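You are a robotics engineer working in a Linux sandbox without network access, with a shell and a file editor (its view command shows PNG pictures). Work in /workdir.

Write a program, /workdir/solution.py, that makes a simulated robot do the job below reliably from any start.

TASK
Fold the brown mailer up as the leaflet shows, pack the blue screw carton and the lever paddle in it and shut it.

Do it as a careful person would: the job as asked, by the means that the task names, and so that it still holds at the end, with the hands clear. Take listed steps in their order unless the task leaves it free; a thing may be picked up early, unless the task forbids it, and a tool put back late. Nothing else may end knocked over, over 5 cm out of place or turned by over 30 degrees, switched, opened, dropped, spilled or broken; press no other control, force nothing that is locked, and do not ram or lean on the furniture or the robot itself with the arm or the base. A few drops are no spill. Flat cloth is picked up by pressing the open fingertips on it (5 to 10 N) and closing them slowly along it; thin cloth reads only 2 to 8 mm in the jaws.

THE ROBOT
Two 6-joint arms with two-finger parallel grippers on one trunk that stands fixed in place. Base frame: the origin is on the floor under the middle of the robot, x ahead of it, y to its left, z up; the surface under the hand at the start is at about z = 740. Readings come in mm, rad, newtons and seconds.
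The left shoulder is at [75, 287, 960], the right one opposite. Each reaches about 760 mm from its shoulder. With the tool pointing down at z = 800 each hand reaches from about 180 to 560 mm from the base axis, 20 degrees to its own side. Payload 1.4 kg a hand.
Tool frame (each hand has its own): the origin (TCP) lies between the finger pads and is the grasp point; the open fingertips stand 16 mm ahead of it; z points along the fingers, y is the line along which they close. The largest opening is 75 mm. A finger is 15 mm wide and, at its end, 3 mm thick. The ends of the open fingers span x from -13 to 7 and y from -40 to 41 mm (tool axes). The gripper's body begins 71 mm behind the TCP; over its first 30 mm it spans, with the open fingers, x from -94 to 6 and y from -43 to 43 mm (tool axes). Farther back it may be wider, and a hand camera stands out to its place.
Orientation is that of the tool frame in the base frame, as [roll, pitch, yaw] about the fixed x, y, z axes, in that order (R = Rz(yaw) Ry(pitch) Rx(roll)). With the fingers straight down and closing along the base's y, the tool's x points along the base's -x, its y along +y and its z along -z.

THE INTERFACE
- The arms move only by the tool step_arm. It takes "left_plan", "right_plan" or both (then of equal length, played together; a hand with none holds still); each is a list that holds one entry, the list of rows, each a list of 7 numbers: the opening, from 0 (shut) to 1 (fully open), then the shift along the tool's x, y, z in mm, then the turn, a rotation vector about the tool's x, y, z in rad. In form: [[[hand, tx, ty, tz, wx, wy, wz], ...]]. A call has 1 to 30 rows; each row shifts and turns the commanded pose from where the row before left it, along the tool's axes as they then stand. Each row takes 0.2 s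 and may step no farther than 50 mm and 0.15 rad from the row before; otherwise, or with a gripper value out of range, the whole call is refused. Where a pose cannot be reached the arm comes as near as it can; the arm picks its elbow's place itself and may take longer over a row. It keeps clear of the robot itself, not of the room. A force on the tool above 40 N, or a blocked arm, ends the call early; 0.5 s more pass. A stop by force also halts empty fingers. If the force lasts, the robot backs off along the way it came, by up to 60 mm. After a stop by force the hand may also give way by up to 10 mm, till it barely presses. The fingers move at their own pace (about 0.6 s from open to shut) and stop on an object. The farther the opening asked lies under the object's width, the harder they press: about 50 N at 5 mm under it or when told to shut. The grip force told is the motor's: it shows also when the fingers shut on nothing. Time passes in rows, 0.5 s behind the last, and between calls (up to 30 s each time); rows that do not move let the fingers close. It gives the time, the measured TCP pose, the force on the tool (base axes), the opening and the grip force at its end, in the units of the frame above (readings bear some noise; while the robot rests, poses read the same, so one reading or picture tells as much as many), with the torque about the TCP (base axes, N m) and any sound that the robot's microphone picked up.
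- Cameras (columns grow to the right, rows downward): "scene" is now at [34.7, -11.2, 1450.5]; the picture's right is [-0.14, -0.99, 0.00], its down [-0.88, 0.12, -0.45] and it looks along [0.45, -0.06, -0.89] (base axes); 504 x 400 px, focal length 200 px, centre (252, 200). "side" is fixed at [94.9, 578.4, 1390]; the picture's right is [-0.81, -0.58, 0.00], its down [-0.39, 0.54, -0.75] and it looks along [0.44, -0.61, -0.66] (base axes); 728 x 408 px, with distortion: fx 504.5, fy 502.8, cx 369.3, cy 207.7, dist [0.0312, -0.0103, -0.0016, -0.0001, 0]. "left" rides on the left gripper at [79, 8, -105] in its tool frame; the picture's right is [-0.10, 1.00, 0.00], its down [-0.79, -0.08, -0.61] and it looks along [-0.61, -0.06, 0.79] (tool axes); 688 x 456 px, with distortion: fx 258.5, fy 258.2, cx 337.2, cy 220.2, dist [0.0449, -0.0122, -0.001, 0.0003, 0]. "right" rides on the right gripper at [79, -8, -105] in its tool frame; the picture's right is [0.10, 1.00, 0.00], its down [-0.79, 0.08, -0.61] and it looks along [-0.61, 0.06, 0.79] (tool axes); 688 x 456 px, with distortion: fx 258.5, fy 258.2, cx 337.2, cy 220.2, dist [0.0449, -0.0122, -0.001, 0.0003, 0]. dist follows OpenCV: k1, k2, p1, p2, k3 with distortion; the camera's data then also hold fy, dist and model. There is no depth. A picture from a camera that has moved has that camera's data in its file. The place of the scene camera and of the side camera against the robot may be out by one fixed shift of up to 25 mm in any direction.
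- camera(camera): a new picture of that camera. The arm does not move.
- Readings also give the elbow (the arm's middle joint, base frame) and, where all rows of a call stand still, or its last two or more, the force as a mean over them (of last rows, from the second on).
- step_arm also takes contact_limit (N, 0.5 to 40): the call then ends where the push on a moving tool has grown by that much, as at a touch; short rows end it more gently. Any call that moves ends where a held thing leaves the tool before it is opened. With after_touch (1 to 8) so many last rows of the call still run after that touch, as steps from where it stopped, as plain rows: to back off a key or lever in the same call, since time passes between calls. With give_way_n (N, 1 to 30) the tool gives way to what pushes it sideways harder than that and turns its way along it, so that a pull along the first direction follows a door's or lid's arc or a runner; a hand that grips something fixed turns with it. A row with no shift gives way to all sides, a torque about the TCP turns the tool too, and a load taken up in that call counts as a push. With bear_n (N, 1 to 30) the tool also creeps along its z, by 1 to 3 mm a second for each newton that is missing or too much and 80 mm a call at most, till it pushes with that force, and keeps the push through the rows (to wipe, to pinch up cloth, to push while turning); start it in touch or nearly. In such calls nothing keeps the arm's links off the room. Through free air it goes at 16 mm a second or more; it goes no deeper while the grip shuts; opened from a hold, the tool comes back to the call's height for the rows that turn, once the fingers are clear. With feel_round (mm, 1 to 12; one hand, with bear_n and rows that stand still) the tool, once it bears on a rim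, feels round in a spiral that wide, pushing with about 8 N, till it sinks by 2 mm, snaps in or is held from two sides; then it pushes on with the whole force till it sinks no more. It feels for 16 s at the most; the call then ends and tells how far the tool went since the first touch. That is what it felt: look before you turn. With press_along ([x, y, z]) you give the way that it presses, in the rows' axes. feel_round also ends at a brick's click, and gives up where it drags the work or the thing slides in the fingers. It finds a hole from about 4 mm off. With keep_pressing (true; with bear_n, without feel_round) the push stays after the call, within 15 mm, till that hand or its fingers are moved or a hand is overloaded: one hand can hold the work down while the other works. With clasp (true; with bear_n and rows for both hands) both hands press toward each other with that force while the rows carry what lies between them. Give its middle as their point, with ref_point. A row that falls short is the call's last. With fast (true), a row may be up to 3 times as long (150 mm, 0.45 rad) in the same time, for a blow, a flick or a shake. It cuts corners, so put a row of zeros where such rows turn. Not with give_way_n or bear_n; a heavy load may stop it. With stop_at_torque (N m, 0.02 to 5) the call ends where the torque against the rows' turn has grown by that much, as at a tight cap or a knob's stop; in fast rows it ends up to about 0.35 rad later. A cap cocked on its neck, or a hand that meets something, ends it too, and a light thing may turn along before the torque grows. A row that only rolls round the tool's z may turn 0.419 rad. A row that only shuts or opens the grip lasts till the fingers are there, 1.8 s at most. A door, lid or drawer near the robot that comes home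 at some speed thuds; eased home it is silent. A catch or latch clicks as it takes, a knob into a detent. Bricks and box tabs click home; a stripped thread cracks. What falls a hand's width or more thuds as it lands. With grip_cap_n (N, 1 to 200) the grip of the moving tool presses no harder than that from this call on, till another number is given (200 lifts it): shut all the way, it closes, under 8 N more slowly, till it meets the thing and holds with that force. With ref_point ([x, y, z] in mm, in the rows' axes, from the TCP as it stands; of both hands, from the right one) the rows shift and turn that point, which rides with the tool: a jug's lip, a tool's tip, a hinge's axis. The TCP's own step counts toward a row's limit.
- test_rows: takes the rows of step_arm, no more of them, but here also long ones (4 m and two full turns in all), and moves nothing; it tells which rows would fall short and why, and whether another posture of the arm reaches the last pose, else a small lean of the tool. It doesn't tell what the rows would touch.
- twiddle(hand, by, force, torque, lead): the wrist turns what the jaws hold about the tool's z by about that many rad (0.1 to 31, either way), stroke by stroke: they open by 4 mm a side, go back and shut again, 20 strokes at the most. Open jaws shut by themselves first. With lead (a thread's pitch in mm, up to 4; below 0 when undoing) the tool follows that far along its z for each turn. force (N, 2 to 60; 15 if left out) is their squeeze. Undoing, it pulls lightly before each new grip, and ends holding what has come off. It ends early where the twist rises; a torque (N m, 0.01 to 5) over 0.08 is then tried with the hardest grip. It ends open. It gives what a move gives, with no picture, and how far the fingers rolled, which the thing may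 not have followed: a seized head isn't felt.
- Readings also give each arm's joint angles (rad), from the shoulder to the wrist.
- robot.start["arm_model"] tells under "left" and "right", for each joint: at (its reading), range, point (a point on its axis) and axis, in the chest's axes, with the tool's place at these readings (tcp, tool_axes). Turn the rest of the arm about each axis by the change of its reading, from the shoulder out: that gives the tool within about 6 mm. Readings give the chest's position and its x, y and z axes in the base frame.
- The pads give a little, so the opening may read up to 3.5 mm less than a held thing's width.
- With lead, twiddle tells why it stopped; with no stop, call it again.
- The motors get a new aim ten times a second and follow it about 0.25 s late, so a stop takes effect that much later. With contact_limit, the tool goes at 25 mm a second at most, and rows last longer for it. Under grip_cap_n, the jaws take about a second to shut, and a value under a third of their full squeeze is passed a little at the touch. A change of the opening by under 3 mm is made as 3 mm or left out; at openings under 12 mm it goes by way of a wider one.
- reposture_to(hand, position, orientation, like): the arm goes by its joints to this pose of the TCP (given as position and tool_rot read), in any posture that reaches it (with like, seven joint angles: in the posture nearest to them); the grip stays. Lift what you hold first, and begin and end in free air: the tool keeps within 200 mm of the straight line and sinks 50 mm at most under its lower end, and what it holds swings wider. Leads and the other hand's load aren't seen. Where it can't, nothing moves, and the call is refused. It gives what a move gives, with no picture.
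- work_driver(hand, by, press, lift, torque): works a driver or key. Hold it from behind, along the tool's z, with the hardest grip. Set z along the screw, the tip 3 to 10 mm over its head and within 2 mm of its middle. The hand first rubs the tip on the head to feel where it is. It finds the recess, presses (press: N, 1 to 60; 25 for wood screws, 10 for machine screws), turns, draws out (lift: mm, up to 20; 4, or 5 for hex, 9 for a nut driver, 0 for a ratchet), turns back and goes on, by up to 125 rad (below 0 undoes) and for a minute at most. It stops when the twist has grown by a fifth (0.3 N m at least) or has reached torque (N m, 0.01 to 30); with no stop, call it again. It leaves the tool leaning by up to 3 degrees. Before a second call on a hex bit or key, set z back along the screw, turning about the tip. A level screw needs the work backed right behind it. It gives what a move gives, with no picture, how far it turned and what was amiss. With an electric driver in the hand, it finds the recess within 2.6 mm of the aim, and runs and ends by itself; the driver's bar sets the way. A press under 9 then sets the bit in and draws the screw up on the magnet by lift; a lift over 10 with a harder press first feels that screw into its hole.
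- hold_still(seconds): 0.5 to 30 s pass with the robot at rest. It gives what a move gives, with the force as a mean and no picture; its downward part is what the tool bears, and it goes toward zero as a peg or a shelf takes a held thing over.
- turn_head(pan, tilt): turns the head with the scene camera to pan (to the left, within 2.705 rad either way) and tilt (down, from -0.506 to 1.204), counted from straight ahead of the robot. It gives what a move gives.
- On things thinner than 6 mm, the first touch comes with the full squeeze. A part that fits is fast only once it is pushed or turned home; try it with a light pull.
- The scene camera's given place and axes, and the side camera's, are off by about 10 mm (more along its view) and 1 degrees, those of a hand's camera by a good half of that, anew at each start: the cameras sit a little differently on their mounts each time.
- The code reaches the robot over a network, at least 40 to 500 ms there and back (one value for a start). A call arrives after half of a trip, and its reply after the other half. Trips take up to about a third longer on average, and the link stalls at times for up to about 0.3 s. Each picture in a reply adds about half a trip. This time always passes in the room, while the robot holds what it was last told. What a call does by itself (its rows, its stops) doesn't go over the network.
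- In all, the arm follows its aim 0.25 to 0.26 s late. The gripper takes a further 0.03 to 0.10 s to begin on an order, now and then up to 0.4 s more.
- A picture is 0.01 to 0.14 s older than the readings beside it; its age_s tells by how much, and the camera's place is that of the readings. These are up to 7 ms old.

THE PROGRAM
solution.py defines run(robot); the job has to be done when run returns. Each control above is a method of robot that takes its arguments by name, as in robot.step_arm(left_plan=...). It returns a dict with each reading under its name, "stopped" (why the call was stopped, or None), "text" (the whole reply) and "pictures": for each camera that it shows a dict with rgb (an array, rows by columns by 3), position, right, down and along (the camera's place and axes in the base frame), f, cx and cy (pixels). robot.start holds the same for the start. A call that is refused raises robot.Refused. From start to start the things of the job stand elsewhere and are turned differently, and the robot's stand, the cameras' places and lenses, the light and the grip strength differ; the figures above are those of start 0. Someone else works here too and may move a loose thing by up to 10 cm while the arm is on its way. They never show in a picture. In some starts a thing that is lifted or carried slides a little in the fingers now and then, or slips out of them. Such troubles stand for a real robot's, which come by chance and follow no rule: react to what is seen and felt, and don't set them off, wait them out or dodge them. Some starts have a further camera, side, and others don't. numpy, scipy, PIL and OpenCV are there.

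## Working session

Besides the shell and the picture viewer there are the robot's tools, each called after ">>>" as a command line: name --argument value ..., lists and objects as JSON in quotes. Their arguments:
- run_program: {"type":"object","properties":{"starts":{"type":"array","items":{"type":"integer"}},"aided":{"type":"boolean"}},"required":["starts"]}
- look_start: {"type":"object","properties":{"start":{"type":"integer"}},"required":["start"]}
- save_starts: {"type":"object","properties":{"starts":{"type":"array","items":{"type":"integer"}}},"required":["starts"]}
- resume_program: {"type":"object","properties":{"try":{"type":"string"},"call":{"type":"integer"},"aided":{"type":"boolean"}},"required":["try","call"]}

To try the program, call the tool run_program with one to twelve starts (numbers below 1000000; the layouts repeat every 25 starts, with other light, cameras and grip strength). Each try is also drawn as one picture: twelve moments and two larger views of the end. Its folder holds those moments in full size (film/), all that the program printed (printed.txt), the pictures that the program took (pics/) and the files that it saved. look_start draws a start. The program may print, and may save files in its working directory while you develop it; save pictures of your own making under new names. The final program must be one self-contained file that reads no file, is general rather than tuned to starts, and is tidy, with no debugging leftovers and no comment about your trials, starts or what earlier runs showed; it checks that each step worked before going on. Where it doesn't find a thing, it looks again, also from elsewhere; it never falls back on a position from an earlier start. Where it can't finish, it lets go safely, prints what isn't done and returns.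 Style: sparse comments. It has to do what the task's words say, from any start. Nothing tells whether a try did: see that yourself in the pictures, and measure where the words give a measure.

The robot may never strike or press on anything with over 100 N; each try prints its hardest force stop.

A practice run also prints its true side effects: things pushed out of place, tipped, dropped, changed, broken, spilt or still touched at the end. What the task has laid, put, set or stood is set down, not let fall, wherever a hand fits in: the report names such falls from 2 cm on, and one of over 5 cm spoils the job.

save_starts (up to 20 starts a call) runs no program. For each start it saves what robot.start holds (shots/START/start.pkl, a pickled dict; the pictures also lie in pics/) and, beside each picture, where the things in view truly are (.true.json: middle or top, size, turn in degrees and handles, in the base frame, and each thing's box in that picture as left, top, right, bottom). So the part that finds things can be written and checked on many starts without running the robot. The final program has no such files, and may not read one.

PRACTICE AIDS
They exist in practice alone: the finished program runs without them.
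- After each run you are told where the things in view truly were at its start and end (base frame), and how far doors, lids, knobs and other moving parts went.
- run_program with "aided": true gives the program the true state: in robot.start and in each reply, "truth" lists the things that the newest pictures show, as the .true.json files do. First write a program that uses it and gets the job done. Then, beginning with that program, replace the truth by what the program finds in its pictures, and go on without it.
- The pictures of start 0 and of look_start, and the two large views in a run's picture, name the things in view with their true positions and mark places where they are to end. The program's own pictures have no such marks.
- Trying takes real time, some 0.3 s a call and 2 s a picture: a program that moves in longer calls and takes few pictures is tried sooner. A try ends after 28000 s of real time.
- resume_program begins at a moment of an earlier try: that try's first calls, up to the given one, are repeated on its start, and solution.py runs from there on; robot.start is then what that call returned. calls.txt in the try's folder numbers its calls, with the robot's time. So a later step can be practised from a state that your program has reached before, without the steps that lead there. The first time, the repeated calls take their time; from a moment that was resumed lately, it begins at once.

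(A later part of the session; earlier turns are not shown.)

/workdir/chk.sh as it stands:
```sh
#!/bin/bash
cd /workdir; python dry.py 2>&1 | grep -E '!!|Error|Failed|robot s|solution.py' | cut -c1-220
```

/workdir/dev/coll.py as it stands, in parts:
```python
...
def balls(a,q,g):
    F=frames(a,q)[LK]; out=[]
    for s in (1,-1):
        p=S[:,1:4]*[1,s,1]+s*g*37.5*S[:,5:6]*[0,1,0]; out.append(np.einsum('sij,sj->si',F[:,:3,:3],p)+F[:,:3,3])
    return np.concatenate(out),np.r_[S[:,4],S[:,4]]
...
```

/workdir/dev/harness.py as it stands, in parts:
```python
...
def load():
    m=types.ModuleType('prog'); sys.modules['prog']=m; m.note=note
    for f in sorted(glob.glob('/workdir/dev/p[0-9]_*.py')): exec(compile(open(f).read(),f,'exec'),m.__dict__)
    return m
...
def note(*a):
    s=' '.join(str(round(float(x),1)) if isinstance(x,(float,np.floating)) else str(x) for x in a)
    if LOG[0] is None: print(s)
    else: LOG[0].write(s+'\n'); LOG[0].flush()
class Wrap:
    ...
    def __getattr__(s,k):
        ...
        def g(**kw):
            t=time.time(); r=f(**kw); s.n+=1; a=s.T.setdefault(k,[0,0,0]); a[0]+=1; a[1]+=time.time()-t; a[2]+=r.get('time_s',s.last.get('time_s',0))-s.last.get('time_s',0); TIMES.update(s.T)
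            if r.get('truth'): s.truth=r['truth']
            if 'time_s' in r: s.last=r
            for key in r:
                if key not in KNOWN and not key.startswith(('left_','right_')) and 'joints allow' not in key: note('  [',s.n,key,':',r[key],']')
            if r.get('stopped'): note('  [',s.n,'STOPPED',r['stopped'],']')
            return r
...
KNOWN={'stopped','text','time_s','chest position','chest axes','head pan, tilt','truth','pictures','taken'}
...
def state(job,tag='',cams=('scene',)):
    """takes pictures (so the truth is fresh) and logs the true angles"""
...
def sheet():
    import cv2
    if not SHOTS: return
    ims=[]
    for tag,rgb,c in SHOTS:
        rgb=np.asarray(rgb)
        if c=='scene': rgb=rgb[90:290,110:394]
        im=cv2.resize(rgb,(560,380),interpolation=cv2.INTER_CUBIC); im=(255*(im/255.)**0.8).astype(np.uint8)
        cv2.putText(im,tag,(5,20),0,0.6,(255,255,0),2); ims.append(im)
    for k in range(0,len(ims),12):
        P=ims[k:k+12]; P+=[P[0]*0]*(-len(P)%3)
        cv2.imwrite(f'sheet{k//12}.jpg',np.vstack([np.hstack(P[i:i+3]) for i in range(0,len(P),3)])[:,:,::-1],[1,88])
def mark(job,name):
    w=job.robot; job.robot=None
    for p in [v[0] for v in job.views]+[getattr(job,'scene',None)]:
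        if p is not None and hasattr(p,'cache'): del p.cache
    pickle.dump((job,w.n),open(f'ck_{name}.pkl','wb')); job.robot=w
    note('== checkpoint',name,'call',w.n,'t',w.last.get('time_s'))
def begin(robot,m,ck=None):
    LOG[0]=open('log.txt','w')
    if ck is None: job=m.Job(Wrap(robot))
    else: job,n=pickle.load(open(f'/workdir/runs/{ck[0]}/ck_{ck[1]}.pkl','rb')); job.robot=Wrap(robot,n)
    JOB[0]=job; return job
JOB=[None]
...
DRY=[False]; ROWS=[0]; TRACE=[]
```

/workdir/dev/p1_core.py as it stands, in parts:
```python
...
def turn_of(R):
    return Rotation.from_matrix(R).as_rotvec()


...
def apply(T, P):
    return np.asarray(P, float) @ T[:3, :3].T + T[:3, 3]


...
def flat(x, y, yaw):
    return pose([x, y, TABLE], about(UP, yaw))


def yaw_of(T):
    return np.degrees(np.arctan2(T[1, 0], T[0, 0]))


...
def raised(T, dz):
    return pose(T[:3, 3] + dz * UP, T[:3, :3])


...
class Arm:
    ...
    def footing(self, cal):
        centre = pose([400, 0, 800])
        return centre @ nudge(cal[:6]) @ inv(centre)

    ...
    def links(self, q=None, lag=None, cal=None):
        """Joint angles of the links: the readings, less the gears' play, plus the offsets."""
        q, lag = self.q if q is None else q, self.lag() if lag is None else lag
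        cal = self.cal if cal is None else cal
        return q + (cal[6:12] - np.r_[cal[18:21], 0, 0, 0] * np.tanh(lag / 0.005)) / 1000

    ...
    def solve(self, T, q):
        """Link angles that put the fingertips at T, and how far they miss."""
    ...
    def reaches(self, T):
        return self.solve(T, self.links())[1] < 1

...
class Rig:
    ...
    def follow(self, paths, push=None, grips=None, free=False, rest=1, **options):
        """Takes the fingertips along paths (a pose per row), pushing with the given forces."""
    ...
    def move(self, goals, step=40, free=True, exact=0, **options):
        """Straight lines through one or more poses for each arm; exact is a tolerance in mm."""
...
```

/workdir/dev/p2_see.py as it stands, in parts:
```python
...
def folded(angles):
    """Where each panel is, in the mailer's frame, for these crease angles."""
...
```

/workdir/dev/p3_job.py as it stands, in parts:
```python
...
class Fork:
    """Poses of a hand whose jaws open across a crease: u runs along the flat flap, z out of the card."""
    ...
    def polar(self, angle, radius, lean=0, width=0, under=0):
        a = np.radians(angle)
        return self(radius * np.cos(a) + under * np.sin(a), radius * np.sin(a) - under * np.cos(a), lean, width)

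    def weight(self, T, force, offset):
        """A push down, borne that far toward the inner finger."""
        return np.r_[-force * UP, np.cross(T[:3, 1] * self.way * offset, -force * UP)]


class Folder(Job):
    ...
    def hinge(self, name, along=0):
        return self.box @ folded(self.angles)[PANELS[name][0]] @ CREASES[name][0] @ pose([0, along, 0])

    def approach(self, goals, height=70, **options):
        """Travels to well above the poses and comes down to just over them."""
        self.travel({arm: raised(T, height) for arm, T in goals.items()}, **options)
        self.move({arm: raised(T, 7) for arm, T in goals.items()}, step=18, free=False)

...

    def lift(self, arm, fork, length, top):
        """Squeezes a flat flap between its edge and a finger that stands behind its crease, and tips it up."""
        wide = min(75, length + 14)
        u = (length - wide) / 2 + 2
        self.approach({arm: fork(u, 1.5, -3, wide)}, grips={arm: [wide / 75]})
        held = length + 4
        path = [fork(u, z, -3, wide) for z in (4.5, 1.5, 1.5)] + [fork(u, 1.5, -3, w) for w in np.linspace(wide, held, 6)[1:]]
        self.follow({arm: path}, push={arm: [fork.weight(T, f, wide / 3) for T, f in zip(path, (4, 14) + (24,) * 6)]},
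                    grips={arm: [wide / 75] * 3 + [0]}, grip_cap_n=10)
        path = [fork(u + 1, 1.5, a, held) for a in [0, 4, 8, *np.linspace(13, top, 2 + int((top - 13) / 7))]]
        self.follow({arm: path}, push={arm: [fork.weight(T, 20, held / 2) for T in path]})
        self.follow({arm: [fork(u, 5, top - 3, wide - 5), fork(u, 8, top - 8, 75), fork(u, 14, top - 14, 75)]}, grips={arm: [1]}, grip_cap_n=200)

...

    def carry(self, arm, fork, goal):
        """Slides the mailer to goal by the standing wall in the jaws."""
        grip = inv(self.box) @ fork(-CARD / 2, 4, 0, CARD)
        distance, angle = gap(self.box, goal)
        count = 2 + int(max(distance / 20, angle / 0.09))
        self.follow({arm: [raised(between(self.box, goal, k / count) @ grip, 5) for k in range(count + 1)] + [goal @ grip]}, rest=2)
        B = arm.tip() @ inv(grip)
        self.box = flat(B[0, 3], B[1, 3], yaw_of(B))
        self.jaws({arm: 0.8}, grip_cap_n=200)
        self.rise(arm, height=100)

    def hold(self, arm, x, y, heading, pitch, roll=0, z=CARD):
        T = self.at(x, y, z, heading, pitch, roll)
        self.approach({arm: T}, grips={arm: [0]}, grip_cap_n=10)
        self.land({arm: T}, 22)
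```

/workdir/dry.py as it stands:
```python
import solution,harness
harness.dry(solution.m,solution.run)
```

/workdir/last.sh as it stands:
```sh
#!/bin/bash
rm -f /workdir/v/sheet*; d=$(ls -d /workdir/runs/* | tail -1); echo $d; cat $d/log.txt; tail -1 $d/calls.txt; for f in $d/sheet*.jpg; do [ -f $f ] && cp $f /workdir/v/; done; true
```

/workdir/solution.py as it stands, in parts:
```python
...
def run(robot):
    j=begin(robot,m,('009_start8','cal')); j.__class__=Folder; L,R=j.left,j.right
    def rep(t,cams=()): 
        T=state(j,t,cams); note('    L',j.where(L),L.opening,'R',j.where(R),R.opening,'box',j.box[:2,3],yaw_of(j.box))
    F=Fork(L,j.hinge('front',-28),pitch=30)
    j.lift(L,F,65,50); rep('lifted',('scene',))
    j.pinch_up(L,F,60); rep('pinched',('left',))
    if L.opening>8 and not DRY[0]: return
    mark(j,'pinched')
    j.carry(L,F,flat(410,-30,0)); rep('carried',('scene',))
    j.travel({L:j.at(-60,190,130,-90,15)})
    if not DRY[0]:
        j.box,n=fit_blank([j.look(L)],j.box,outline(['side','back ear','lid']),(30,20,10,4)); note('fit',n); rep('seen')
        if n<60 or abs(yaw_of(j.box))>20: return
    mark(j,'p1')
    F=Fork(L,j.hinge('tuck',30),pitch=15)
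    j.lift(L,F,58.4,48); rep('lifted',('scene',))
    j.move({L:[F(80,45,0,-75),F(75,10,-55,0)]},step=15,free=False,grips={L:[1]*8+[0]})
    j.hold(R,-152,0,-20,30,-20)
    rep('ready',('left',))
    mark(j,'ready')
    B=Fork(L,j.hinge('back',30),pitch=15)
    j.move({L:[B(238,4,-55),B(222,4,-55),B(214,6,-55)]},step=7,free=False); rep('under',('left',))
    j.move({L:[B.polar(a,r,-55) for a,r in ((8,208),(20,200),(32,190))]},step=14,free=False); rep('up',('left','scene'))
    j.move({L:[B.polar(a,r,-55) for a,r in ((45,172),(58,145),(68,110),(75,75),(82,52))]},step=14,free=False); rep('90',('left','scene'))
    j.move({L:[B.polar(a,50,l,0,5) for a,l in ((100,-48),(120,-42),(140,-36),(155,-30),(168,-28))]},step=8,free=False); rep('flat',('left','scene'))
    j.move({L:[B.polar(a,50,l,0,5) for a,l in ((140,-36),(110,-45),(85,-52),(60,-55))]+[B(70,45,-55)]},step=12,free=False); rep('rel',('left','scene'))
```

```bash
cd /workdir; cat >> dev/coll.py <<'EOF'
_P={}
def panel_points(m):
    import cv2
    if not _P:
        for n,(_,_,_,poly) in m.PANELS.items():
            poly=np.array(poly,float); pts=[a+(b-a)*t for a,b in zip(poly,np.roll(poly,-1,0)) for t in np.linspace(0,1,2+int(np.linalg.norm(b-a)/5))]
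            lo,hi=poly.min(0),poly.max(0)
            pts+=[(x,y) for x in np.arange(lo[0],hi[0],8) for y in np.arange(lo[1],hi[1],8) if cv2.pointPolygonTest(poly.astype(np.float32),(float(x),float(y)),False)>0]
            _P[n]=np.c_[np.array(pts),np.full(len(pts),1.5)]
    return _P
def to_box(m,arm,q,g,box,angles,rmin=11):
    """least clearance of the hand's bigger spheres to the panels: (mm, panel, sphere index)"""
    b,r=balls(arm,q,g); b=m.apply(arm.footing(arm.cal),b); idx=np.nonzero(r>=rmin)[0]; best=(1e9,)
    for n,T in m.folded(angles).items():
        d=np.linalg.norm(m.apply(box@T,panel_points(m)[n])[:,None]-b[idx],axis=-1).min(0)-r[idx]-1.5
        if d.min()<best[0]: best=(round(float(d.min())),n,int(idx[d.argmin()]%len(S)))
    return best
def to_table(arm,q,g):
    b,r=balls(arm,q,g); return round(float((b[:,2]-r)[r>=8].min()-740))
EOF
cat > dev/reach5.py <<'EOF'
import sys; sys.path.insert(0,'/workdir/dev')
from harness import *
import coll
m=load(); globals().update({k:v for k,v in m.__dict__.items() if k[0]!='_'})
j,_=pickle.load(open('/workdir/runs/009_start8/ck_cal.pkl','rb')); j.__class__=Folder; L,R=j.arms
for a in j.arms: a.cal=Arm.PRIOR.copy()
for cx in (335,387):
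  for cy in (-60,-110):
    for lam in (80,90,100):
        j.box=flat(cx,cy,lam-90); best=[]
        for X,Y,hd,p,ro in [(X,Y,hd,p,ro) for X in (175,190,205) for Y in (-35,0) for hd in (0,-15) for p in (30,42) for ro in (0,15)]:
            T=j.at(X,Y,3,hd,p,ro); q,e=R.solve(T,R.links())
            if e>1 or not R.reaches(raised(T,50)): continue
            c=min(coll.to_box(m,R,q,0,j.box,{'back':a},5) for a in (90,105,120,135,150,168))
            best.append((c,X,Y,hd,p,ro,coll.to_table(R,q,0)))
        print(cx,cy,lam,sorted(best,key=lambda b:-b[0][0])[:2])
EOF
python dev/reach5.py
```

```text
335 -60 80 [((1, ('inner', 1), 0), 175, 0, 0, 30, 15, 14), ((1, ('inner', 1), 0), 175, 0, -15, 30, 15, 14)]
335 -60 90 [((1, ('inner', 1), 0), 175, 0, -15, 30, 15, 14), ((0, ('inner', 1), 0), 175, -35, 0, 30, 15, 14)]
335 -60 100 [((1, ('inner', 1), 0), 175, 0, -15, 30, 15, 14), ((0, ('inner', 1), 0), 175, -35, -15, 30, 15, 14)]
335 -110 80 [((1, ('inner', 1), 0), 175, 0, 0, 30, 15, 14), ((1, ('inner', 1), 0), 175, 0, -15, 30, 15, 14)]
335 -110 90 [((1, ('inner', 1), 0), 175, 0, 0, 30, 15, 14), ((1, ('inner', 1), 0), 175, 0, -15, 30, 15, 14)]
335 -110 100 [((1, ('inner', 1), 0), 175, 0, -15, 30, 15, 14), ((0, ('inner', 1), 0), 175, -35, -15, 30, 15, 14)]
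387 -60 80 [((1, ('inner', 1), 0), 175, 0, -15, 30, 15, 14), ((0, ('inner', 1), 0), 175, -35, -15, 30, 15, 14)]
387 -60 90 [((0, ('inner', 1), 0), 175, 0, -15, 42, 15, 12), ((0, ('inner', 1), 0), 190, -35, -15, 30, 0, 15)]
387 -60 100 [((-1, ('inner', 1), 0), 190, -35, -15, 42, 0, 14), ((-1, ('inner', 1), 0), 190, 0, -15, 42, 0, 14)]
387 -110 80 [((1, ('inner', 1), 0), 175, 0, -15, 30, 15, 14), ((0, ('inner', 1), 0), 175, -35, -15, 30, 15, 14)]
387 -110 90 [((0, ('inner', 1), 0), 175, 0, -15, 42, 15, 12), ((0, ('inner', 1), 0), 190, -35, -15, 30, 0, 15)]
387 -110 100 [((0, ('inner', 1), 0), 190, -35, -15, 30, 0, 15), ((-1, ('inner', 1), 0), 175, -35, 0, 42, 0, 14)]
```

```bash
cd /workdir; sed -i "s/def to_box(m,arm,q,g,box,angles,rmin=11):/def to_box(m,arm,q,g,box,angles,rmin=11,skip=()):/; s/    for n,T in m.folded(angles).items():/    for n,T in m.folded(angles).items():\n        if n in skip or n[0] in skip: continue/" dev/coll.py; sed -i "s/{'back':a},5)/{'back':a},5,('inner','rim','outer'))/" dev/reach5.py; python dev/reach5.py
```

```text
335 -60 80 [((52, ('wing', 1), 7), 205, -35, 0, 30, 15, 14), ((50, ('wing', 1), 7), 205, -35, 0, 42, 15, 12)]
335 -60 90 [((42, ('wing', 1), 7), 205, -35, -15, 30, 15, 14), ((37, ('wing', 1), 7), 190, -35, 0, 42, 15, 12)]
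335 -60 100 [((36, ('wing', 1), 7), 205, -35, -15, 42, 15, 12), ((33, ('wing', 1), 7), 205, 0, -15, 42, 15, 12)]
335 -110 80 [((52, ('wing', 1), 7), 205, -35, 0, 30, 15, 14), ((50, ('wing', 1), 7), 205, -35, 0, 42, 15, 12)]
335 -110 90 [((42, ('wing', 1), 7), 205, -35, -15, 30, 15, 14), ((37, ('wing', 1), 7), 190, -35, 0, 42, 15, 12)]
335 -110 100 [((36, ('wing', 1), 7), 205, -35, -15, 42, 15, 12), ((33, ('wing', 1), 7), 205, 0, -15, 42, 15, 12)]
387 -60 80 [((36, ('wing', 1), 7), 205, -35, -15, 42, 15, 12), ((33, ('wing', 1), 7), 205, 0, -15, 42, 15, 12)]
387 -60 90 [((28, ('wing', 1), 9), 205, -35, 0, 42, 0, 14), ((19, ('wing', 1), 7), 205, -35, -15, 30, 0, 15)]
387 -60 100 [((13, ('wing', 1), 7), 205, -35, -15, 42, 0, 14), ((13, ('wing', 1), 7), 205, 0, -15, 42, 0, 14)]
387 -110 80 [((36, ('wing', 1), 7), 205, -35, -15, 42, 15, 12), ((33, ('wing', 1), 7), 205, 0, -15, 42, 15, 12)]
387 -110 90 [((28, ('wing', 1), 9), 205, -35, 0, 42, 0, 14), ((23, ('wing', 1), 7), 190, -35, -15, 42, 15, 12)]
387 -110 100 [((13, ('wing', 1), 7), 205, -35, -15, 42, 0, 14), ((13, ('wing', 1), 7), 205, 0, -15, 42, 0, 14)]
```

```bash
cd /workdir; sed -i "s/flat(410,-30,0)/flat(350,-80,-10)/; s/j.hold(R,-152,0,-20,30,-20)/j.hold(R,200,-30,-5,32,8)/; s/j.hinge('tuck',30)/j.hinge('tuck',-20)/; s/j.hinge('back',30)/j.hinge('back',-20)/; s/abs(yaw_of(j.box))>20/abs(yaw_of(j.box))>30/" solution.py; ./chk.sh
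```

```text
  !! clearance arms/platform [150.8   5.1] ['run:14', 'carry:147']
  !! clearance arms/platform [157.3   8.5] ['run:14', 'carry:150']
  !! clearance arms/platform [139.2   7.5] ['run:14', 'carry:151', 'rise:117']
 robot s 68.60000000000001
```

```bash
cd /workdir; sed -i "s/flat(350,-80,-10)/flat(370,-80,-10)/" solution.py; ./chk.sh
```

```text
 robot s 68.60000000000001
```

>>> resume_program --try "009_start8" --call 41 --aided true

```text
start 8: the program ran to its end; ended at 116 s after 15 calls; force stops 0; side effects: none; picture: runs/029_start8/film.png
truly, at the start (base frame, mm): brown mailer middle [426.0, -13.0, 741.0], turned -79.0 degrees; blue screw carton middle [332.0, 430.0, 750.0], turned -137.0 degrees; brown mailer inside top [430.0, -12.0, 743.0], turned -79.0 degrees; lever paddle middle [528.0, -310.0, 748.0], turned -148.0 degrees; brown mailer left inner wall middle [388.0, 180.0, 741.0], turned to 0.0 degrees (shut 90.0, open 0.0); brown mailer right front ear middle [361.0, -143.0, 741.0], turned to -0.0 degrees (shut 90.0, open 0.0); brown mailer left wall top middle [395.0, 146.0, 741.0], turned to 0.0 degrees (shut 90.0, open 0.0); brown mailer left outer wall middle [402.0, 111.0, 741.0], turned to -0.0 degrees (shut 90.0, open 0.0); brown mailer front wall middle [339.0, -30.0, 741.0], turned to 0.0 degrees (shut 90.0, open 0.0); brown mailer left front ear middle [318.0, 83.0, 741.0], turned to -0.0 degrees (shut 90.0, open 0.0); brown mailer right outer wall middle [450.0, -137.0, 741.0], turned to -0.0 degrees (shut 90.0, open 0.0); brown mailer right wall top middle [456.0, -172.0, 741.0], turned to 0.0 degrees (shut 90.0, open 0.0); brown mailer left back ear middle [490.0, 116.0, 741.0], turned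 to 0.0 degrees (shut 90.0, open 0.0); brown mailer right inner wall middle [463.0, -207.0, 741.0], turned to 0.0 degrees (shut 90.0, open 0.0); brown mailer right back ear middle [534.0, -109.0, 741.0], turned to 0.0 degrees (shut 90.0, open 0.0); brown mailer back wall middle [513.0, 4.0, 741.0], turned to -0.0 degrees (shut 90.0, open 0.0)
truly, at the end (base frame, mm): brown mailer middle [435.0, 3.0, 742.0], turned -85.0 degrees; blue screw carton middle [332.0, 430.0, 750.0], turned -137.0 degrees; brown mailer inside top [439.0, 3.0, 743.0], turned -85.0 degrees; lever paddle middle [528.0, -310.0, 748.0], turned -148.0 degrees; brown mailer left front ear middle [337.0, 109.0, 743.0], turned to 0.0 degrees (shut 90.0, open 0.0); brown mailer left outer wall middle [423.0, 128.0, 742.0], turned to -0.0 degrees (shut 90.0, open 0.0); brown mailer left wall top middle [420.0, 164.0, 742.0], turned to -0.0 degrees (shut 90.0, open 0.0); brown mailer left inner wall middle [416.0, 199.0, 742.0], turned to -0.0 degrees (shut 90.0, open 0.0); brown mailer front wall middle [347.0, -6.0, 743.0], turned to 3.0 degrees (shut 90.0, open 0.0); brown mailer left back ear middle [511.0, 125.0, 742.0], turned to 0.0 degrees (shut 90.0, open 0.0); brown mailer back wall middle [524.0, 11.0, 742.0], turned to -0.3 degrees (shut 90.0, open 0.0); brown mailer right front ear middle [358.0, -120.0, 743.0], turned to -0.0 degrees (shut 90.0, open 0.0); brown mailer left lid wing middle [601.0, 125.0, 742.0], turned to 0.0 degrees (shut 90.0, open 0.0); brown mailer right outer wall middle [447.0, -123.0, 742.0], turned to 0.1 degrees (shut 90.0, open 0.0); brown mailer lid middle [611.0, 19.0, 742.0], turned to -0.0 degrees (shut 90.0, open 0.0); brown mailer right back ear middle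 [533.0, -104.0, 742.0], turned to 0.0 degrees (shut 90.0, open 0.0)
truly, parts that move: brown mailer left inner wall turns from 90 (shut) to 0 (open) degrees: 0 at the start, 0 to 0 on the way, -0 at the end; brown mailer right front ear turns from 90 (shut) to 0 (open) degrees: -0 at the start, -0.1 to 0.2 on the way, -0 at the end; brown mailer left wall top turns from 90 (shut) to 0 (open) degrees: 0 at the start, 0 to 0 on the way, -0 at the end; brown mailer left outer wall turns from 90 (shut) to 0 (open) degrees: -0 at the start, -0 to -0 on the way, -0 at the end; brown mailer front wall turns from 90 (shut) to 0 (open) degrees: 0 at the start, 0 to 3 on the way, 3 at the end; brown mailer left front ear turns from 90 (shut) to 0 (open) degrees: -0 at the start, -0 to -0 on the way, 0 at the end; brown mailer right outer wall turns from 90 (shut) to 0 (open) degrees: -0 at the start, -0 to 0.1 on the way, 0.1 at the end; brown mailer right wall top turns from 90 (shut) to 0 (open) degrees: 0 at the start, 0 to 0 on the way, -0 at the end
```

```bash
cd /workdir; ./last.sh
```

```text
/workdir/runs/029_start8
#47 lifted | box [423.0, -13.0, 742.0] -79.0 0 | front=3
    L [-27.2 -85.6  37. ] 75.0 R [ 358.7 -210.2  213.2] 75.0 box [411.2 -15.4] -79.5
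#50 pinched | box [420.0, -15.0, 742.0] -79.0 0 | front=3
    L [-26.2 -58.6   6.5] 2.2 R [ 358.8 -210.6  213.4] 75.0 box [411.2 -15.4] -79.5
== checkpoint pinched call 50 t 102.8
#54 carried | box [435.0, 3.0, 742.0] -85.0 0 | front=3
    L [-23.7 -61.7 113.5] 59.6 R [ -47.  -333.9  213.5] 75.0 box [372.3 -85.1] -9.8
fit 23
#56 seen | box [435.0, 3.0, 742.0] -85.0 0 | front=3
    L [-73.8 173.6 129.6] 59.6 R [ -98.7 -352.3  213.6] 75.0 box [403.2 -65.8] -5.9
== checkpoint end call 56 t 114.9
real s 55.2 {'step_arm': array([11., 51., 40.]), 'camera': array([4., 4., 0.])}
56 115.2 s camera
```

```bash
cd /workdir
cat runs/029_start8/calls.txt | tail -16
```

```text
41 75.3 s step_arm
42 79.2 s step_arm
43 81.0 s step_arm
44 88.9 s step_arm
45 92.3 s step_arm
46 94.4 s step_arm
47 94.8 s camera
48 97.7 s step_arm
49 102.8 s step_arm
50 103.1 s camera
51 108.0 s step_arm
52 109.7 s step_arm
53 111.9 s step_arm
54 112.3 s camera
55 114.9 s step_arm
56 115.2 s camera
```

View /workdir/v/sheet0.jpg

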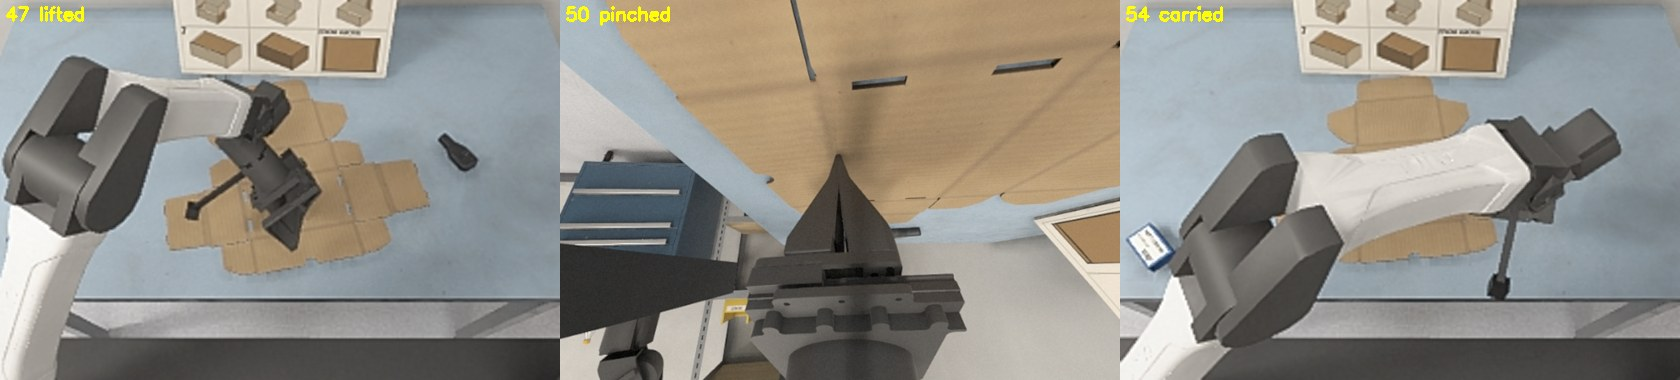

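```bash
cd /workdir; python - <<'EOF'
s=open('dev/harness.py').read()
s=s.replace("m.note=note","m.note=note; m.dbg=dbg")
s+='''
def dbg(tag,arm=None,frame=None,cams=()):
    """logs true angles and the arm's tip (and tilt) in a frame"""
    j=JOB[0]; m=sys.modules['prog']
    if DRY[0]: return
    T=state(j,tag,cams)
    if arm is not None:
        F=m.inv(j.box if frame is None else frame); P=F@arm.tip(); G=F@arm.goal
        note('     tip',P[:3,3],'goal',G[:3,3],'rot err',np.degrees(m.turn_of(P[:3,:3]@G[:3,:3].T)),'open',arm.opening,'grip',j.robot.last[arm.name+'_grip_force'])
    return T
'''
s=s.replace("        if c=='scene': rgb=rgb[90:290,110:394]","        if c=='scene': rgb=rgb[90:290,110:394]\n        elif c!='side': rgb=rgb[60:340,130:544]")
s=s.replace("if key not in KNOWN and","if key not in KNOWN and key!='stops so far' and")
open('dev/harness.py','w').write(s)
EOF
cat > solution.py <<'EOF'
import sys; sys.path.insert(0,'/workdir/dev')
from harness import *
m=load(); globals().update({k:v for k,v in m.__dict__.items() if k[0]!='_'})
@guard
def run(robot):
    j=begin(robot,m,('009_start8','cal')); j.__class__=Folder; L,R=j.left,j.right
    fork=Fork(L,j.hinge('front',-28),pitch=30); arm=L; wide=75; length=65; u=-3; held=69
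    j.approach({arm: fork(u, 4, -4, wide)}, grips={arm: [1]}); dbg('over',L,fork.frame,('left',))
    mark(j,'over')
    path = [fork(u, z, -4, wide) for z in (7, 4, 4, 4)]
    j.follow({arm: path}, push={arm: [fork.weight(T, f, wide / 4) for T, f in zip(path, (4, 14,24,24))]}); dbg('down',L,fork.frame,('left',))
    path=[fork(u, 4, -4, w) for w in np.linspace(wide, held, 6)[1:]]
    j.follow({arm: path}, push={arm: [fork.weight(T, 24, wide / 4) for T in path]},grips={arm: [0]}, grip_cap_n=10); dbg('squeezed',L,fork.frame,('left',))
    for A in ((0,3,6),(10,15,20),(27,34,41,48)):
        path = [fork(u + 1, 4, a, held) for a in A]
        j.follow({arm: path}, push={arm: [fork.weight(T, 20, held / 2) for T in path]}); dbg(f'roll{A[-1]}',L,fork.frame,('left',))
EOF
./chk.sh
```

```text
 robot s 14.200000000000001
```

>>> resume_program --try "009_start8" --call 41 --aided true

```text
start 8: the program ran to its end; ended at 96 s after 13 calls; force stops 0; side effects: spares is still touched; picture: runs/030_start8/film.png
truly, at the start (base frame, mm): brown mailer middle [426.0, -13.0, 741.0], turned -79.0 degrees; blue screw carton middle [332.0, 430.0, 750.0], turned -137.0 degrees; brown mailer inside top [430.0, -12.0, 743.0], turned -79.0 degrees; lever paddle middle [528.0, -310.0, 748.0], turned -148.0 degrees; brown mailer left inner wall middle [388.0, 180.0, 741.0], turned to 0.0 degrees (shut 90.0, open 0.0); brown mailer right front ear middle [361.0, -143.0, 741.0], turned to -0.0 degrees (shut 90.0, open 0.0); brown mailer left wall top middle [395.0, 146.0, 741.0], turned to 0.0 degrees (shut 90.0, open 0.0); brown mailer left outer wall middle [402.0, 111.0, 741.0], turned to -0.0 degrees (shut 90.0, open 0.0); brown mailer front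 wall middle [339.0, -30.0, 741.0], turned to 0.0 degrees (shut 90.0, open 0.0); brown mailer left front ear middle [318.0, 83.0, 741.0], turned to -0.0 degrees (shut 90.0, open 0.0); brown mailer right outer wall middle [450.0, -137.0, 741.0], turned to -0.0 degrees (shut 90.0, open 0.0); brown mailer right wall top middle [456.0, -172.0, 741.0], turned to 0.0 degrees (shut 90.0, open 0.0); brown mailer left back ear middle [490.0, 116.0, 741.0], turned to 0.0 degrees (shut 90.0, open 0.0); brown mailer right inner wall middle [463.0, -207.0, 741.0], turned to 0.0 degrees (shut 90.0, open 0.0); brown mailer right back ear middle [534.0, -109.0, 741.0], turned to 0.0 degrees (shut 90.0, open 0.0); brown mailer back wall middle [513.0, 4.0, 741.0], turned to -0.0 degrees (shut 90.0, open 0.0)
truly, at the end (base frame, mm): brown mailer middle [418.0, -11.0, 742.0], turned -81.0 degrees; blue screw carton middle [332.0, 430.0, 750.0], turned -137.0 degrees; brown mailer inside top [422.0, -10.0, 743.0], turned -81.0 degrees; lever paddle middle [528.0, -310.0, 748.0], turned -148.0 degrees; brown mailer front wall middle [332.0, -25.0, 750.0], turned to 15.4 degrees (shut 90.0, open 0.0); brown mailer left front ear middle [315.0, 89.0, 750.0], turned to 0.0 degrees (shut 90.0, open 0.0); brown mailer left outer wall middle [398.0, 114.0, 742.0], turned to 0.0 degrees (shut 90.0, open 0.0); brown mailer left wall top middle [393.0, 149.0, 742.0], turned to 0.0 degrees (shut 90.0, open 0.0); brown mailer back wall middle [506.0, 3.0, 742.0], turned to -0.0 degrees (shut 90.0, open 0.0); brown mailer left back ear middle [487.0, 117.0, 742.0], turned to 0.0 degrees (shut 90.0, open 0.0); brown mailer right front ear middle [351.0, -138.0, 750.0], turned to 0.0 degrees (shut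 90.0, open 0.0); brown mailer right outer wall middle [438.0, -135.0, 742.0], turned to 0.1 degrees (shut 90.0, open 0.0); brown mailer left inner wall middle [387.0, 184.0, 742.0], turned to 0.0 degrees (shut 90.0, open 0.0); brown mailer right back ear middle [523.0, -110.0, 742.0], turned to 0.0 degrees (shut 90.0, open 0.0); brown mailer right wall top middle [444.0, -171.0, 742.0], turned to -0.0 degrees (shut 90.0, open 0.0); brown mailer lid middle [593.0, 17.0, 741.0], turned to 0.0 degrees (shut 90.0, open 0.0)
truly, parts that move: brown mailer left inner wall turns from 90 (shut) to 0 (open) degrees: 0 at the start, 0 to 0 on the way, 0 at the end; brown mailer right front ear turns from 90 (shut) to 0 (open) degrees: -0 at the start, -0 to -0 on the way, 0 at the end; brown mailer left wall top turns from 90 (shut) to 0 (open) degrees: 0 at the start, 0 to 0 on the way, 0 at the end; brown mailer left outer wall turns from 90 (shut) to 0 (open) degrees: -0 at the start, -0 to -0 on the way, 0 at the end; brown mailer front wall turns from 90 (shut) to 0 (open) degrees: 0 at the start, 0 to 22.6 on the way, 15.4 at the end; brown mailer left front ear turns from 90 (shut) to 0 (open) degrees: -0 at the start, -0 to -0 on the way, 0 at the end; brown mailer right outer wall turns from 90 (shut) to 0 (open) degrees: -0 at the start, -0 to 0.1 on the way, 0.1 at the end; brown mailer right wall top turns from 90 (shut) to 0 (open) degrees: 0 at the start, 0 to 0 on the way, -0 at the end
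```

```bash
cd /workdir; ./last.sh
```

```text
/workdir/runs/030_start8
#44 over | box [426.0, -13.0, 741.0] -79.0 0 | 
     tip [34.9  1.2  8.1] goal [34.4  0.   8.4] rot err [-0.2  0.2  0.2] open 75.0 grip 0.0
== checkpoint over call 44 t 81.0
#46 down | box [426.0, -13.0, 741.0] -79.0 0 | 
     tip [40.4 -9.7 -5.3] goal [34.4  0.   1.4] rot err [-0.9 -3.3  0.3] open 74.8 grip 0.0
#48 squeezed | box [423.0, -13.0, 742.0] -79.0 0 | 
     tip [39.  -9.8 -5.2] goal [31.4  0.   1.6] rot err [-2.2 -3.2  0.5] open 66.0 grip 7.6
#50 roll6 | box [423.0, -13.0, 741.0] -79.0 0 | front=8
     tip [37.5 -4.7  5.1] goal [32.3  0.   7.6] rot err [-1.7 -1.   0.2] open 65.8 grip 6.9
#52 roll20 | box [423.0, -13.0, 741.0] -79.0 0 | front=23
     tip [33.9 -3.9 13. ] goal [30.4  0.  15.8] rot err [-2.2 -0.6 -0.1] open 63.1 grip 8.6
#54 roll48 | box [418.0, -11.0, 742.0] -81.0 0 | front=15
     tip [ 5.  -7.2  1.7] goal [21.1  0.  29.6] rot err [-1.2  4.8 -1.6] open 0.0 grip 35.4
== checkpoint end call 54 t 95.5
real s 35.9 {'step_arm': array([ 7., 28., 20.]), 'camera': array([6., 8., 0.])}
54 95.9 s camera
```

View /workdir/v/sheet0.jpg

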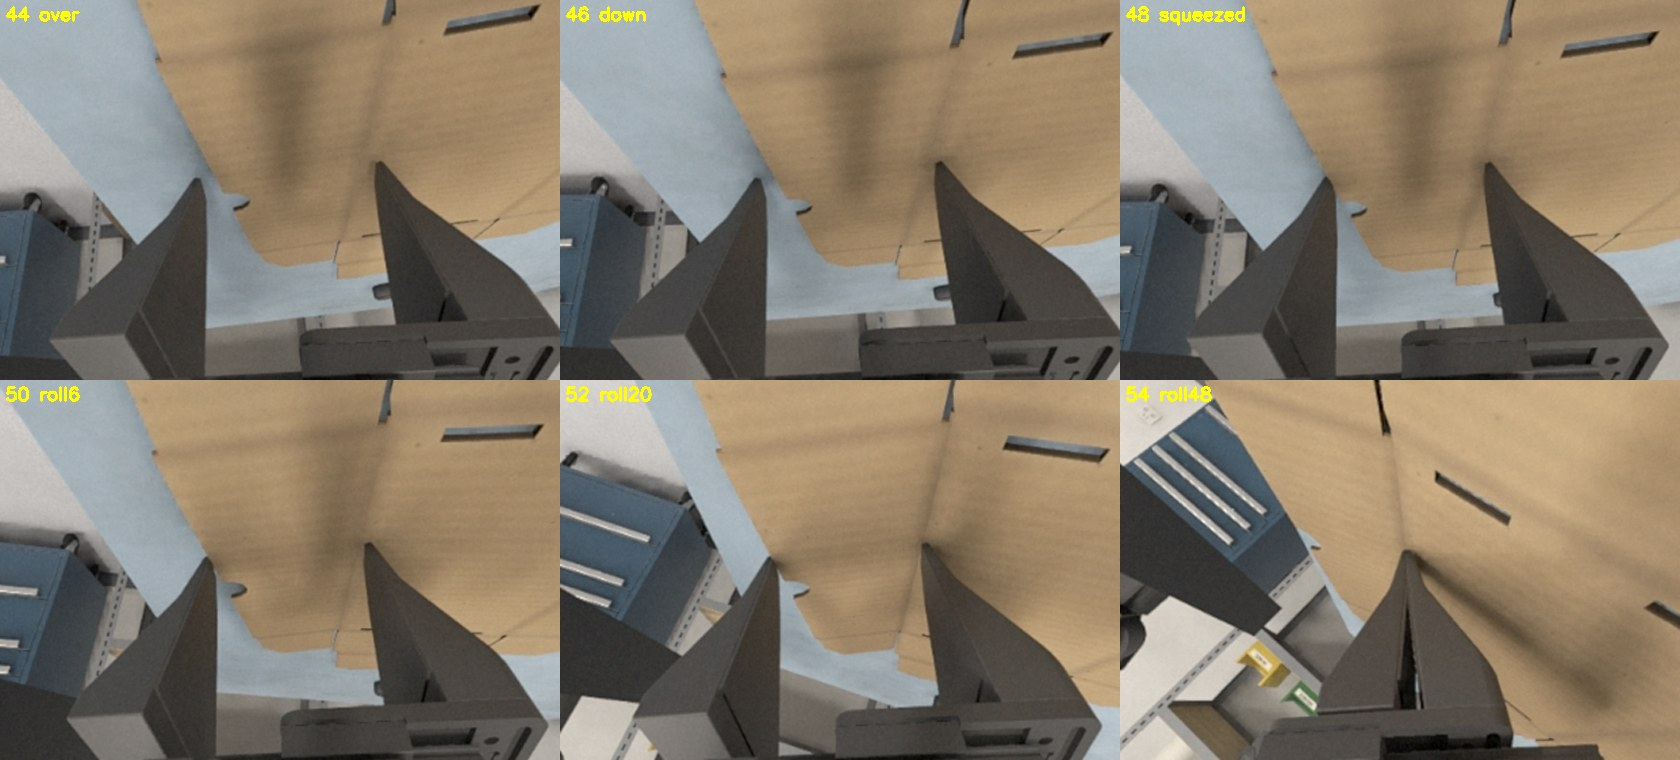

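```bash
cd /workdir
cat >> dev/harness.py <<'EOF'
def cheat(j,cams=('scene',),tag='truth'):
    """box pose and angles from the truth (start 8 gauge)"""
    if DRY[0]: return
    m=sys.modules['prog']; T=state(j,tag,cams); b=T['brown mailer']; old=j.box
    P=[(t['centre'][:2],n) for n,t in T.items()]
    j.box=m.flat(b['centre'][0]-14.8,b['centre'][1]-2.4,b['yaw']-0.3); D=m.inv(j.box)@old
    note('     believed box was off by',D[:2,3],m.yaw_of(D)); return T
EOF
python - <<'EOF'
s=open('dev/p3_job.py').read()
i=s.index('    def lift(self'); k=s.index('    def carry(self')
s=s[:i]+'''    def stroke(self, arm, fork, length, top):
        """Squeezes a flap between its edge and a finger that stands behind its crease, and tips it up."""
        wide = min(75, length + 14)
        u, z = (length - wide) / 2 + 1, 1.5 + 5.5 * abs(np.sin(np.radians(fork.pitch)))
        held = length + 3
        self.move({arm: fork(u, z + 6, -3, wide)}, step=12, free=False, grips={arm: [wide / 75]})
        path = [fork(u, z + h, -4, wide) for h in (3, 0, 0)] + [fork(u, z, -4, w) for w in np.linspace(wide, held, 6)[1:]]
        loads = [(3, 0), (12, 0), (22, 0)] + [(22, 1), (22, 2), (22, 3), (22, 3), (22, 3)]
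        leans = [-1, 3, 8, *np.linspace(13, top, 2 + int((top - 13) / 7))]
        path += [fork(u, z, a, held) for a in leans]
        push = [fork.weight(T, *load, wide / 7) for T, load in zip(path, loads)] + [fork.weight(T, 21, 4, held / 2) for T in path[8:]]
        self.follow({arm: path}, push={arm: push}, grips={arm: [wide / 75] * 3 + [0]}, grip_cap_n=10)
        opening = arm.opening
        dbg('stroke', arm, fork.frame)
        self.follow({arm: [fork(u, z + 3, top - 3, wide - 5), fork(u, z + 6, top - 8, 75), fork(u, z + 10, top - 14, 75)]},
                    grips={arm: [1]}, grip_cap_n=200, rest=0)
        return opening

    def lift(self, arm, fork, length, tops):
        self.approach({arm: fork(-4, 3, -3, 75)}, grips={arm: [1]})
        for top in tops:
            self.stroke(arm, fork, length, top)

    def pinch_up(self, arm, fork, length):
        """Shuts the jaws across a tipped-up flap, so that its edge climbs the outer finger till it stands."""
        wide, z = min(75, length + 8), 1.5 + 5.5 * abs(np.sin(np.radians(fork.pitch)))
        self.move({arm: fork(-5, z + 6, 0, wide)}, step=12, free=False, grips={arm: [wide / 75]})
        widths = [wide] * 3 + list(np.arange(wide - 4, 0, -4.5)) + [0, 0]
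        path = [fork(-4, z + max(0, 3 - 2 * i), 0, max(w, CARD)) for i, w in enumerate(widths)]
        forces = np.minimum(np.minimum(4 + 7 * np.arange(len(widths)), 18), 2 + np.array(widths) / 2)
        self.follow({arm: path}, push={arm: [fork.weight(T, f, 0, w / 2) for T, f, w in zip(path, forces, widths)]},
                    grips={arm: np.array(widths) / 75}, grip_cap_n=14)

'''+s[k:]
s=s.replace('''    def weight(self, T, force, offset):
        """A push down, borne that far toward the inner finger."""
        return np.r_[-force * UP, np.cross(T[:3, 1] * self.way * offset, -force * UP)]''','''    def weight(self, T, downward, inward, offset):
        """A push that acts that far toward the inner finger."""
        force = -downward * UP - inward * self.frame[:3, 0]
        return np.r_[force, np.cross(T[:3, 1] * self.way * offset, force)]''')
open('dev/p3_job.py','w').write(s)
EOF
cat > solution.py <<'EOF'
import sys; sys.path.insert(0,'/workdir/dev')
from harness import *
m=load(); globals().update({k:v for k,v in m.__dict__.items() if k[0]!='_'})
@guard
def run(robot):
    j=begin(robot,m,('009_start8','cal')); j.__class__=Folder; L,R=j.left,j.right
    F=Fork(L,j.hinge('front',-28),pitch=25)
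    j.lift(L,F,65,(22,42,42)); dbg('lifted',L,F.frame,('left',))
    j.pinch_up(L,F,60); T=dbg('pinched',L,F.frame,('left',))
    if T and T['brown mailer front wall']['now']<70: return
    mark(j,'pinched')
    j.carry(L,F,flat(370,-80,-10)); cheat(j,tag='carried')
    mark(j,'p1')
    F=Fork(L,j.hinge('tuck',-20),pitch=10)
    j.lift(L,F,58.4,(22,45)); 
    j.move({L:[F(80,45,0,-75),F(75,10,-55,0)]},step=15,free=False,grips={L:[1]*8+[0]})
    j.hold(R,200,-30,-5,32,8)
    T=cheat(j,tag='ready')
    mark(j,'ready')
    if T and T['brown mailer tuck flap']['now']<10: return
    B=Fork(L,j.hinge('back',-20),pitch=10)
    j.move({L:[B(238,4,-55),B(222,4,-55),B(214,6,-55)]},step=7,free=False); dbg('under',L,B.frame,('left',))
    j.move({L:[B.polar(a,r,-55) for a,r in ((8,208),(20,200),(32,190))]},step=14,free=False); dbg('up',L,B.frame,('scene',))
    j.move({L:[B.polar(a,r,-55) for a,r in ((45,172),(58,145),(68,110),(75,75),(82,52))]},step=14,free=False); dbg('90',L,B.frame,('left','scene'))
    j.move({L:[B.polar(a,50,l,0,5) for a,l in ((100,-48),(120,-42),(140,-36),(155,-30),(168,-28))]},step=8,free=False); dbg('flat',L,B.frame,('left','scene'))
    j.move({L:[B.polar(a,50,l,0,5) for a,l in ((140,-36),(110,-45),(85,-52),(60,-55))]+[B(70,45,-55)]},step=12,free=False); dbg('rel',L,B.frame,('left','scene'))
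EOF
./chk.sh
```

```text
 robot s 87.2
```

>>> resume_program --try "009_start8" --call 41 --aided true

```text
start 8: the program ran to its end; ended at 115 s after 15 calls; force stops 0; side effects: spares front is still touched; picture: runs/031_start8/film.png
truly, at the start (base frame, mm): brown mailer middle [426.0, -13.0, 741.0], turned -79.0 degrees; blue screw carton middle [332.0, 430.0, 750.0], turned -137.0 degrees; brown mailer inside top [430.0, -12.0, 743.0], turned -79.0 degrees; lever paddle middle [528.0, -310.0, 748.0], turned -148.0 degrees; brown mailer left inner wall middle [388.0, 180.0, 741.0], turned to 0.0 degrees (shut 90.0, open 0.0); brown mailer right front ear middle [361.0, -143.0, 741.0], turned to -0.0 degrees (shut 90.0, open 0.0); brown mailer left wall top middle [395.0, 146.0, 741.0], turned to 0.0 degrees (shut 90.0, open 0.0); brown mailer left outer wall middle [402.0, 111.0, 741.0], turned to -0.0 degrees (shut 90.0, open 0.0); brown mailer front wall middle [339.0, -30.0, 741.0], turned to 0.0 degrees (shut 90.0, open 0.0); brown mailer left front ear middle [318.0, 83.0, 741.0], turned to -0.0 degrees (shut 90.0, open 0.0); brown mailer right outer wall middle [450.0, -137.0, 741.0], turned to -0.0 degrees (shut 90.0, open 0.0); brown mailer right wall top middle [456.0, -172.0, 741.0], turned to 0.0 degrees (shut 90.0, open 0.0); brown mailer left back ear middle [490.0, 116.0, 741.0], turned to 0.0 degrees (shut 90.0, open 0.0); brown mailer right inner wall middle [463.0, -207.0, 741.0], turned to 0.0 degrees (shut 90.0, open 0.0); brown mailer right back ear middle [534.0, -109.0, 741.0], turned to 0.0 degrees (shut 90.0, open 0.0); brown mailer back wall middle [513.0, 4.0, 741.0], turned to -0.0 degrees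 (shut 90.0, open 0.0)
truly, at the end (base frame, mm): brown mailer middle [436.0, -14.0, 741.0], turned -78.0 degrees; blue screw carton middle [332.0, 430.0, 750.0], turned -137.0 degrees; brown mailer inside top [440.0, -13.0, 743.0], turned -78.0 degrees; lever paddle middle [528.0, -310.0, 748.0], turned -148.0 degrees; brown mailer front wall middle [365.0, -29.0, 769.0], turned to 59.0 degrees (shut 90.0, open 0.0); brown mailer left front ear middle [342.0, 84.0, 768.0], turned to 0.0 degrees (shut 90.0, open 0.0); brown mailer left outer wall middle [411.0, 109.0, 742.0], turned to 0.0 degrees (shut 90.0, open 0.0); brown mailer left wall top middle [404.0, 144.0, 742.0], turned to -0.0 degrees (shut 90.0, open 0.0); brown mailer right front ear middle [388.0, -141.0, 768.0], turned to 0.0 degrees (shut 90.0, open 0.0); brown mailer back wall middle [524.0, 4.0, 742.0], turned to 0.0 degrees (shut 90.0, open 0.0); brown mailer left inner wall middle [397.0, 179.0, 742.0], turned to -0.0 degrees (shut 90.0, open 0.0); brown mailer left back ear middle [499.0, 116.0, 742.0], turned to 0.0 degrees (shut 90.0, open 0.0); brown mailer right outer wall middle [462.0, -138.0, 742.0], turned to 0.0 degrees (shut 90.0, open 0.0); brown mailer right wall top middle [469.0, -173.0, 742.0], turned to -0.0 degrees (shut 90.0, open 0.0); brown mailer right back ear middle [545.0, -109.0, 742.0], turned to 0.1 degrees (shut 90.0, open 0.0); brown mailer right inner wall middle [476.0, -207.0, 742.0], turned to 0.0 degrees (shut 90.0, open 0.0)
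truly, parts that move: brown mailer left inner wall turns from 90 (shut) to 0 (open) degrees: 0 at the start, 0 to 0 on the way, -0 at the end; brown mailer right front ear turns from 90 (shut) to 0 (open) degrees: -0 at the start, -0 to -0 on the way, 0 at the end; brown mailer left wall top turns from 90 (shut) to 0 (open) degrees: 0 at the start, 0 to 0 on the way, -0 at the end; brown mailer left outer wall turns from 90 (shut) to 0 (open) degrees: -0 at the start, -0 to 0.1 on the way, 0 at the end; brown mailer front wall turns from 90 (shut) to 0 (open) degrees: 0 at the start, 0 to 59 on the way, 59 at the end; brown mailer left front ear turns from 90 (shut) to 0 (open) degrees: -0 at the start, -0 to -0 on the way, 0 at the end; brown mailer right outer wall turns from 90 (shut) to 0 (open) degrees: -0 at the start, -0 to 0.1 on the way, 0 at the end; brown mailer right wall top turns from 90 (shut) to 0 (open) degrees: 0 at the start, 0 to 0 on the way, -0 at the end
```

```bash
cd /workdir; ./last.sh
```

```text
/workdir/runs/031_start8
#45 stroke | box [426.0, -13.0, 742.0] -79.0 0 | front=2
     tip [19.7 -1.9  9.1] goal [27.5  0.  16.6] rot err [-0.7  1.4  0.1] open 39.3 grip 0.0
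#48 stroke | box [433.0, -12.0, 741.0] -78.0 0 | front=44
     tip [16.8 -2.9 21.8] goal [21.3  0.  26.6] rot err [-2.3  1.7  0.1] open 60.2 grip 9.9
#51 stroke | box [425.0, -13.0, 741.0] -76.0 0 | front=58
     tip [23.2 -6.9 21.3] goal [21.3  0.  26.6] rot err [-2.5  0.4 -0.2] open 59.8 grip 5.6
#53 lifted | box [425.0, -13.0, 742.0] -76.0 0 | front=26
     tip [33.1 -0.7 31.9] goal [29.1  0.  31.4] rot err [-0.1 -0.7  0.1] open 74.6 grip 0.0
#56 pinched | box [436.0, -14.0, 741.0] -78.0 0 | front=57
     tip [12.2 -4.   6.7] goal [-2.5 -0.   3.8] rot err [-1.2 -3.4 -0.9] open 41.1 grip 3.0
== checkpoint end call 56 t 114.1
real s 60.2 {'step_arm': array([13., 57., 39.]), 'camera': array([2., 3., 0.])}
56 114.4 s camera
```

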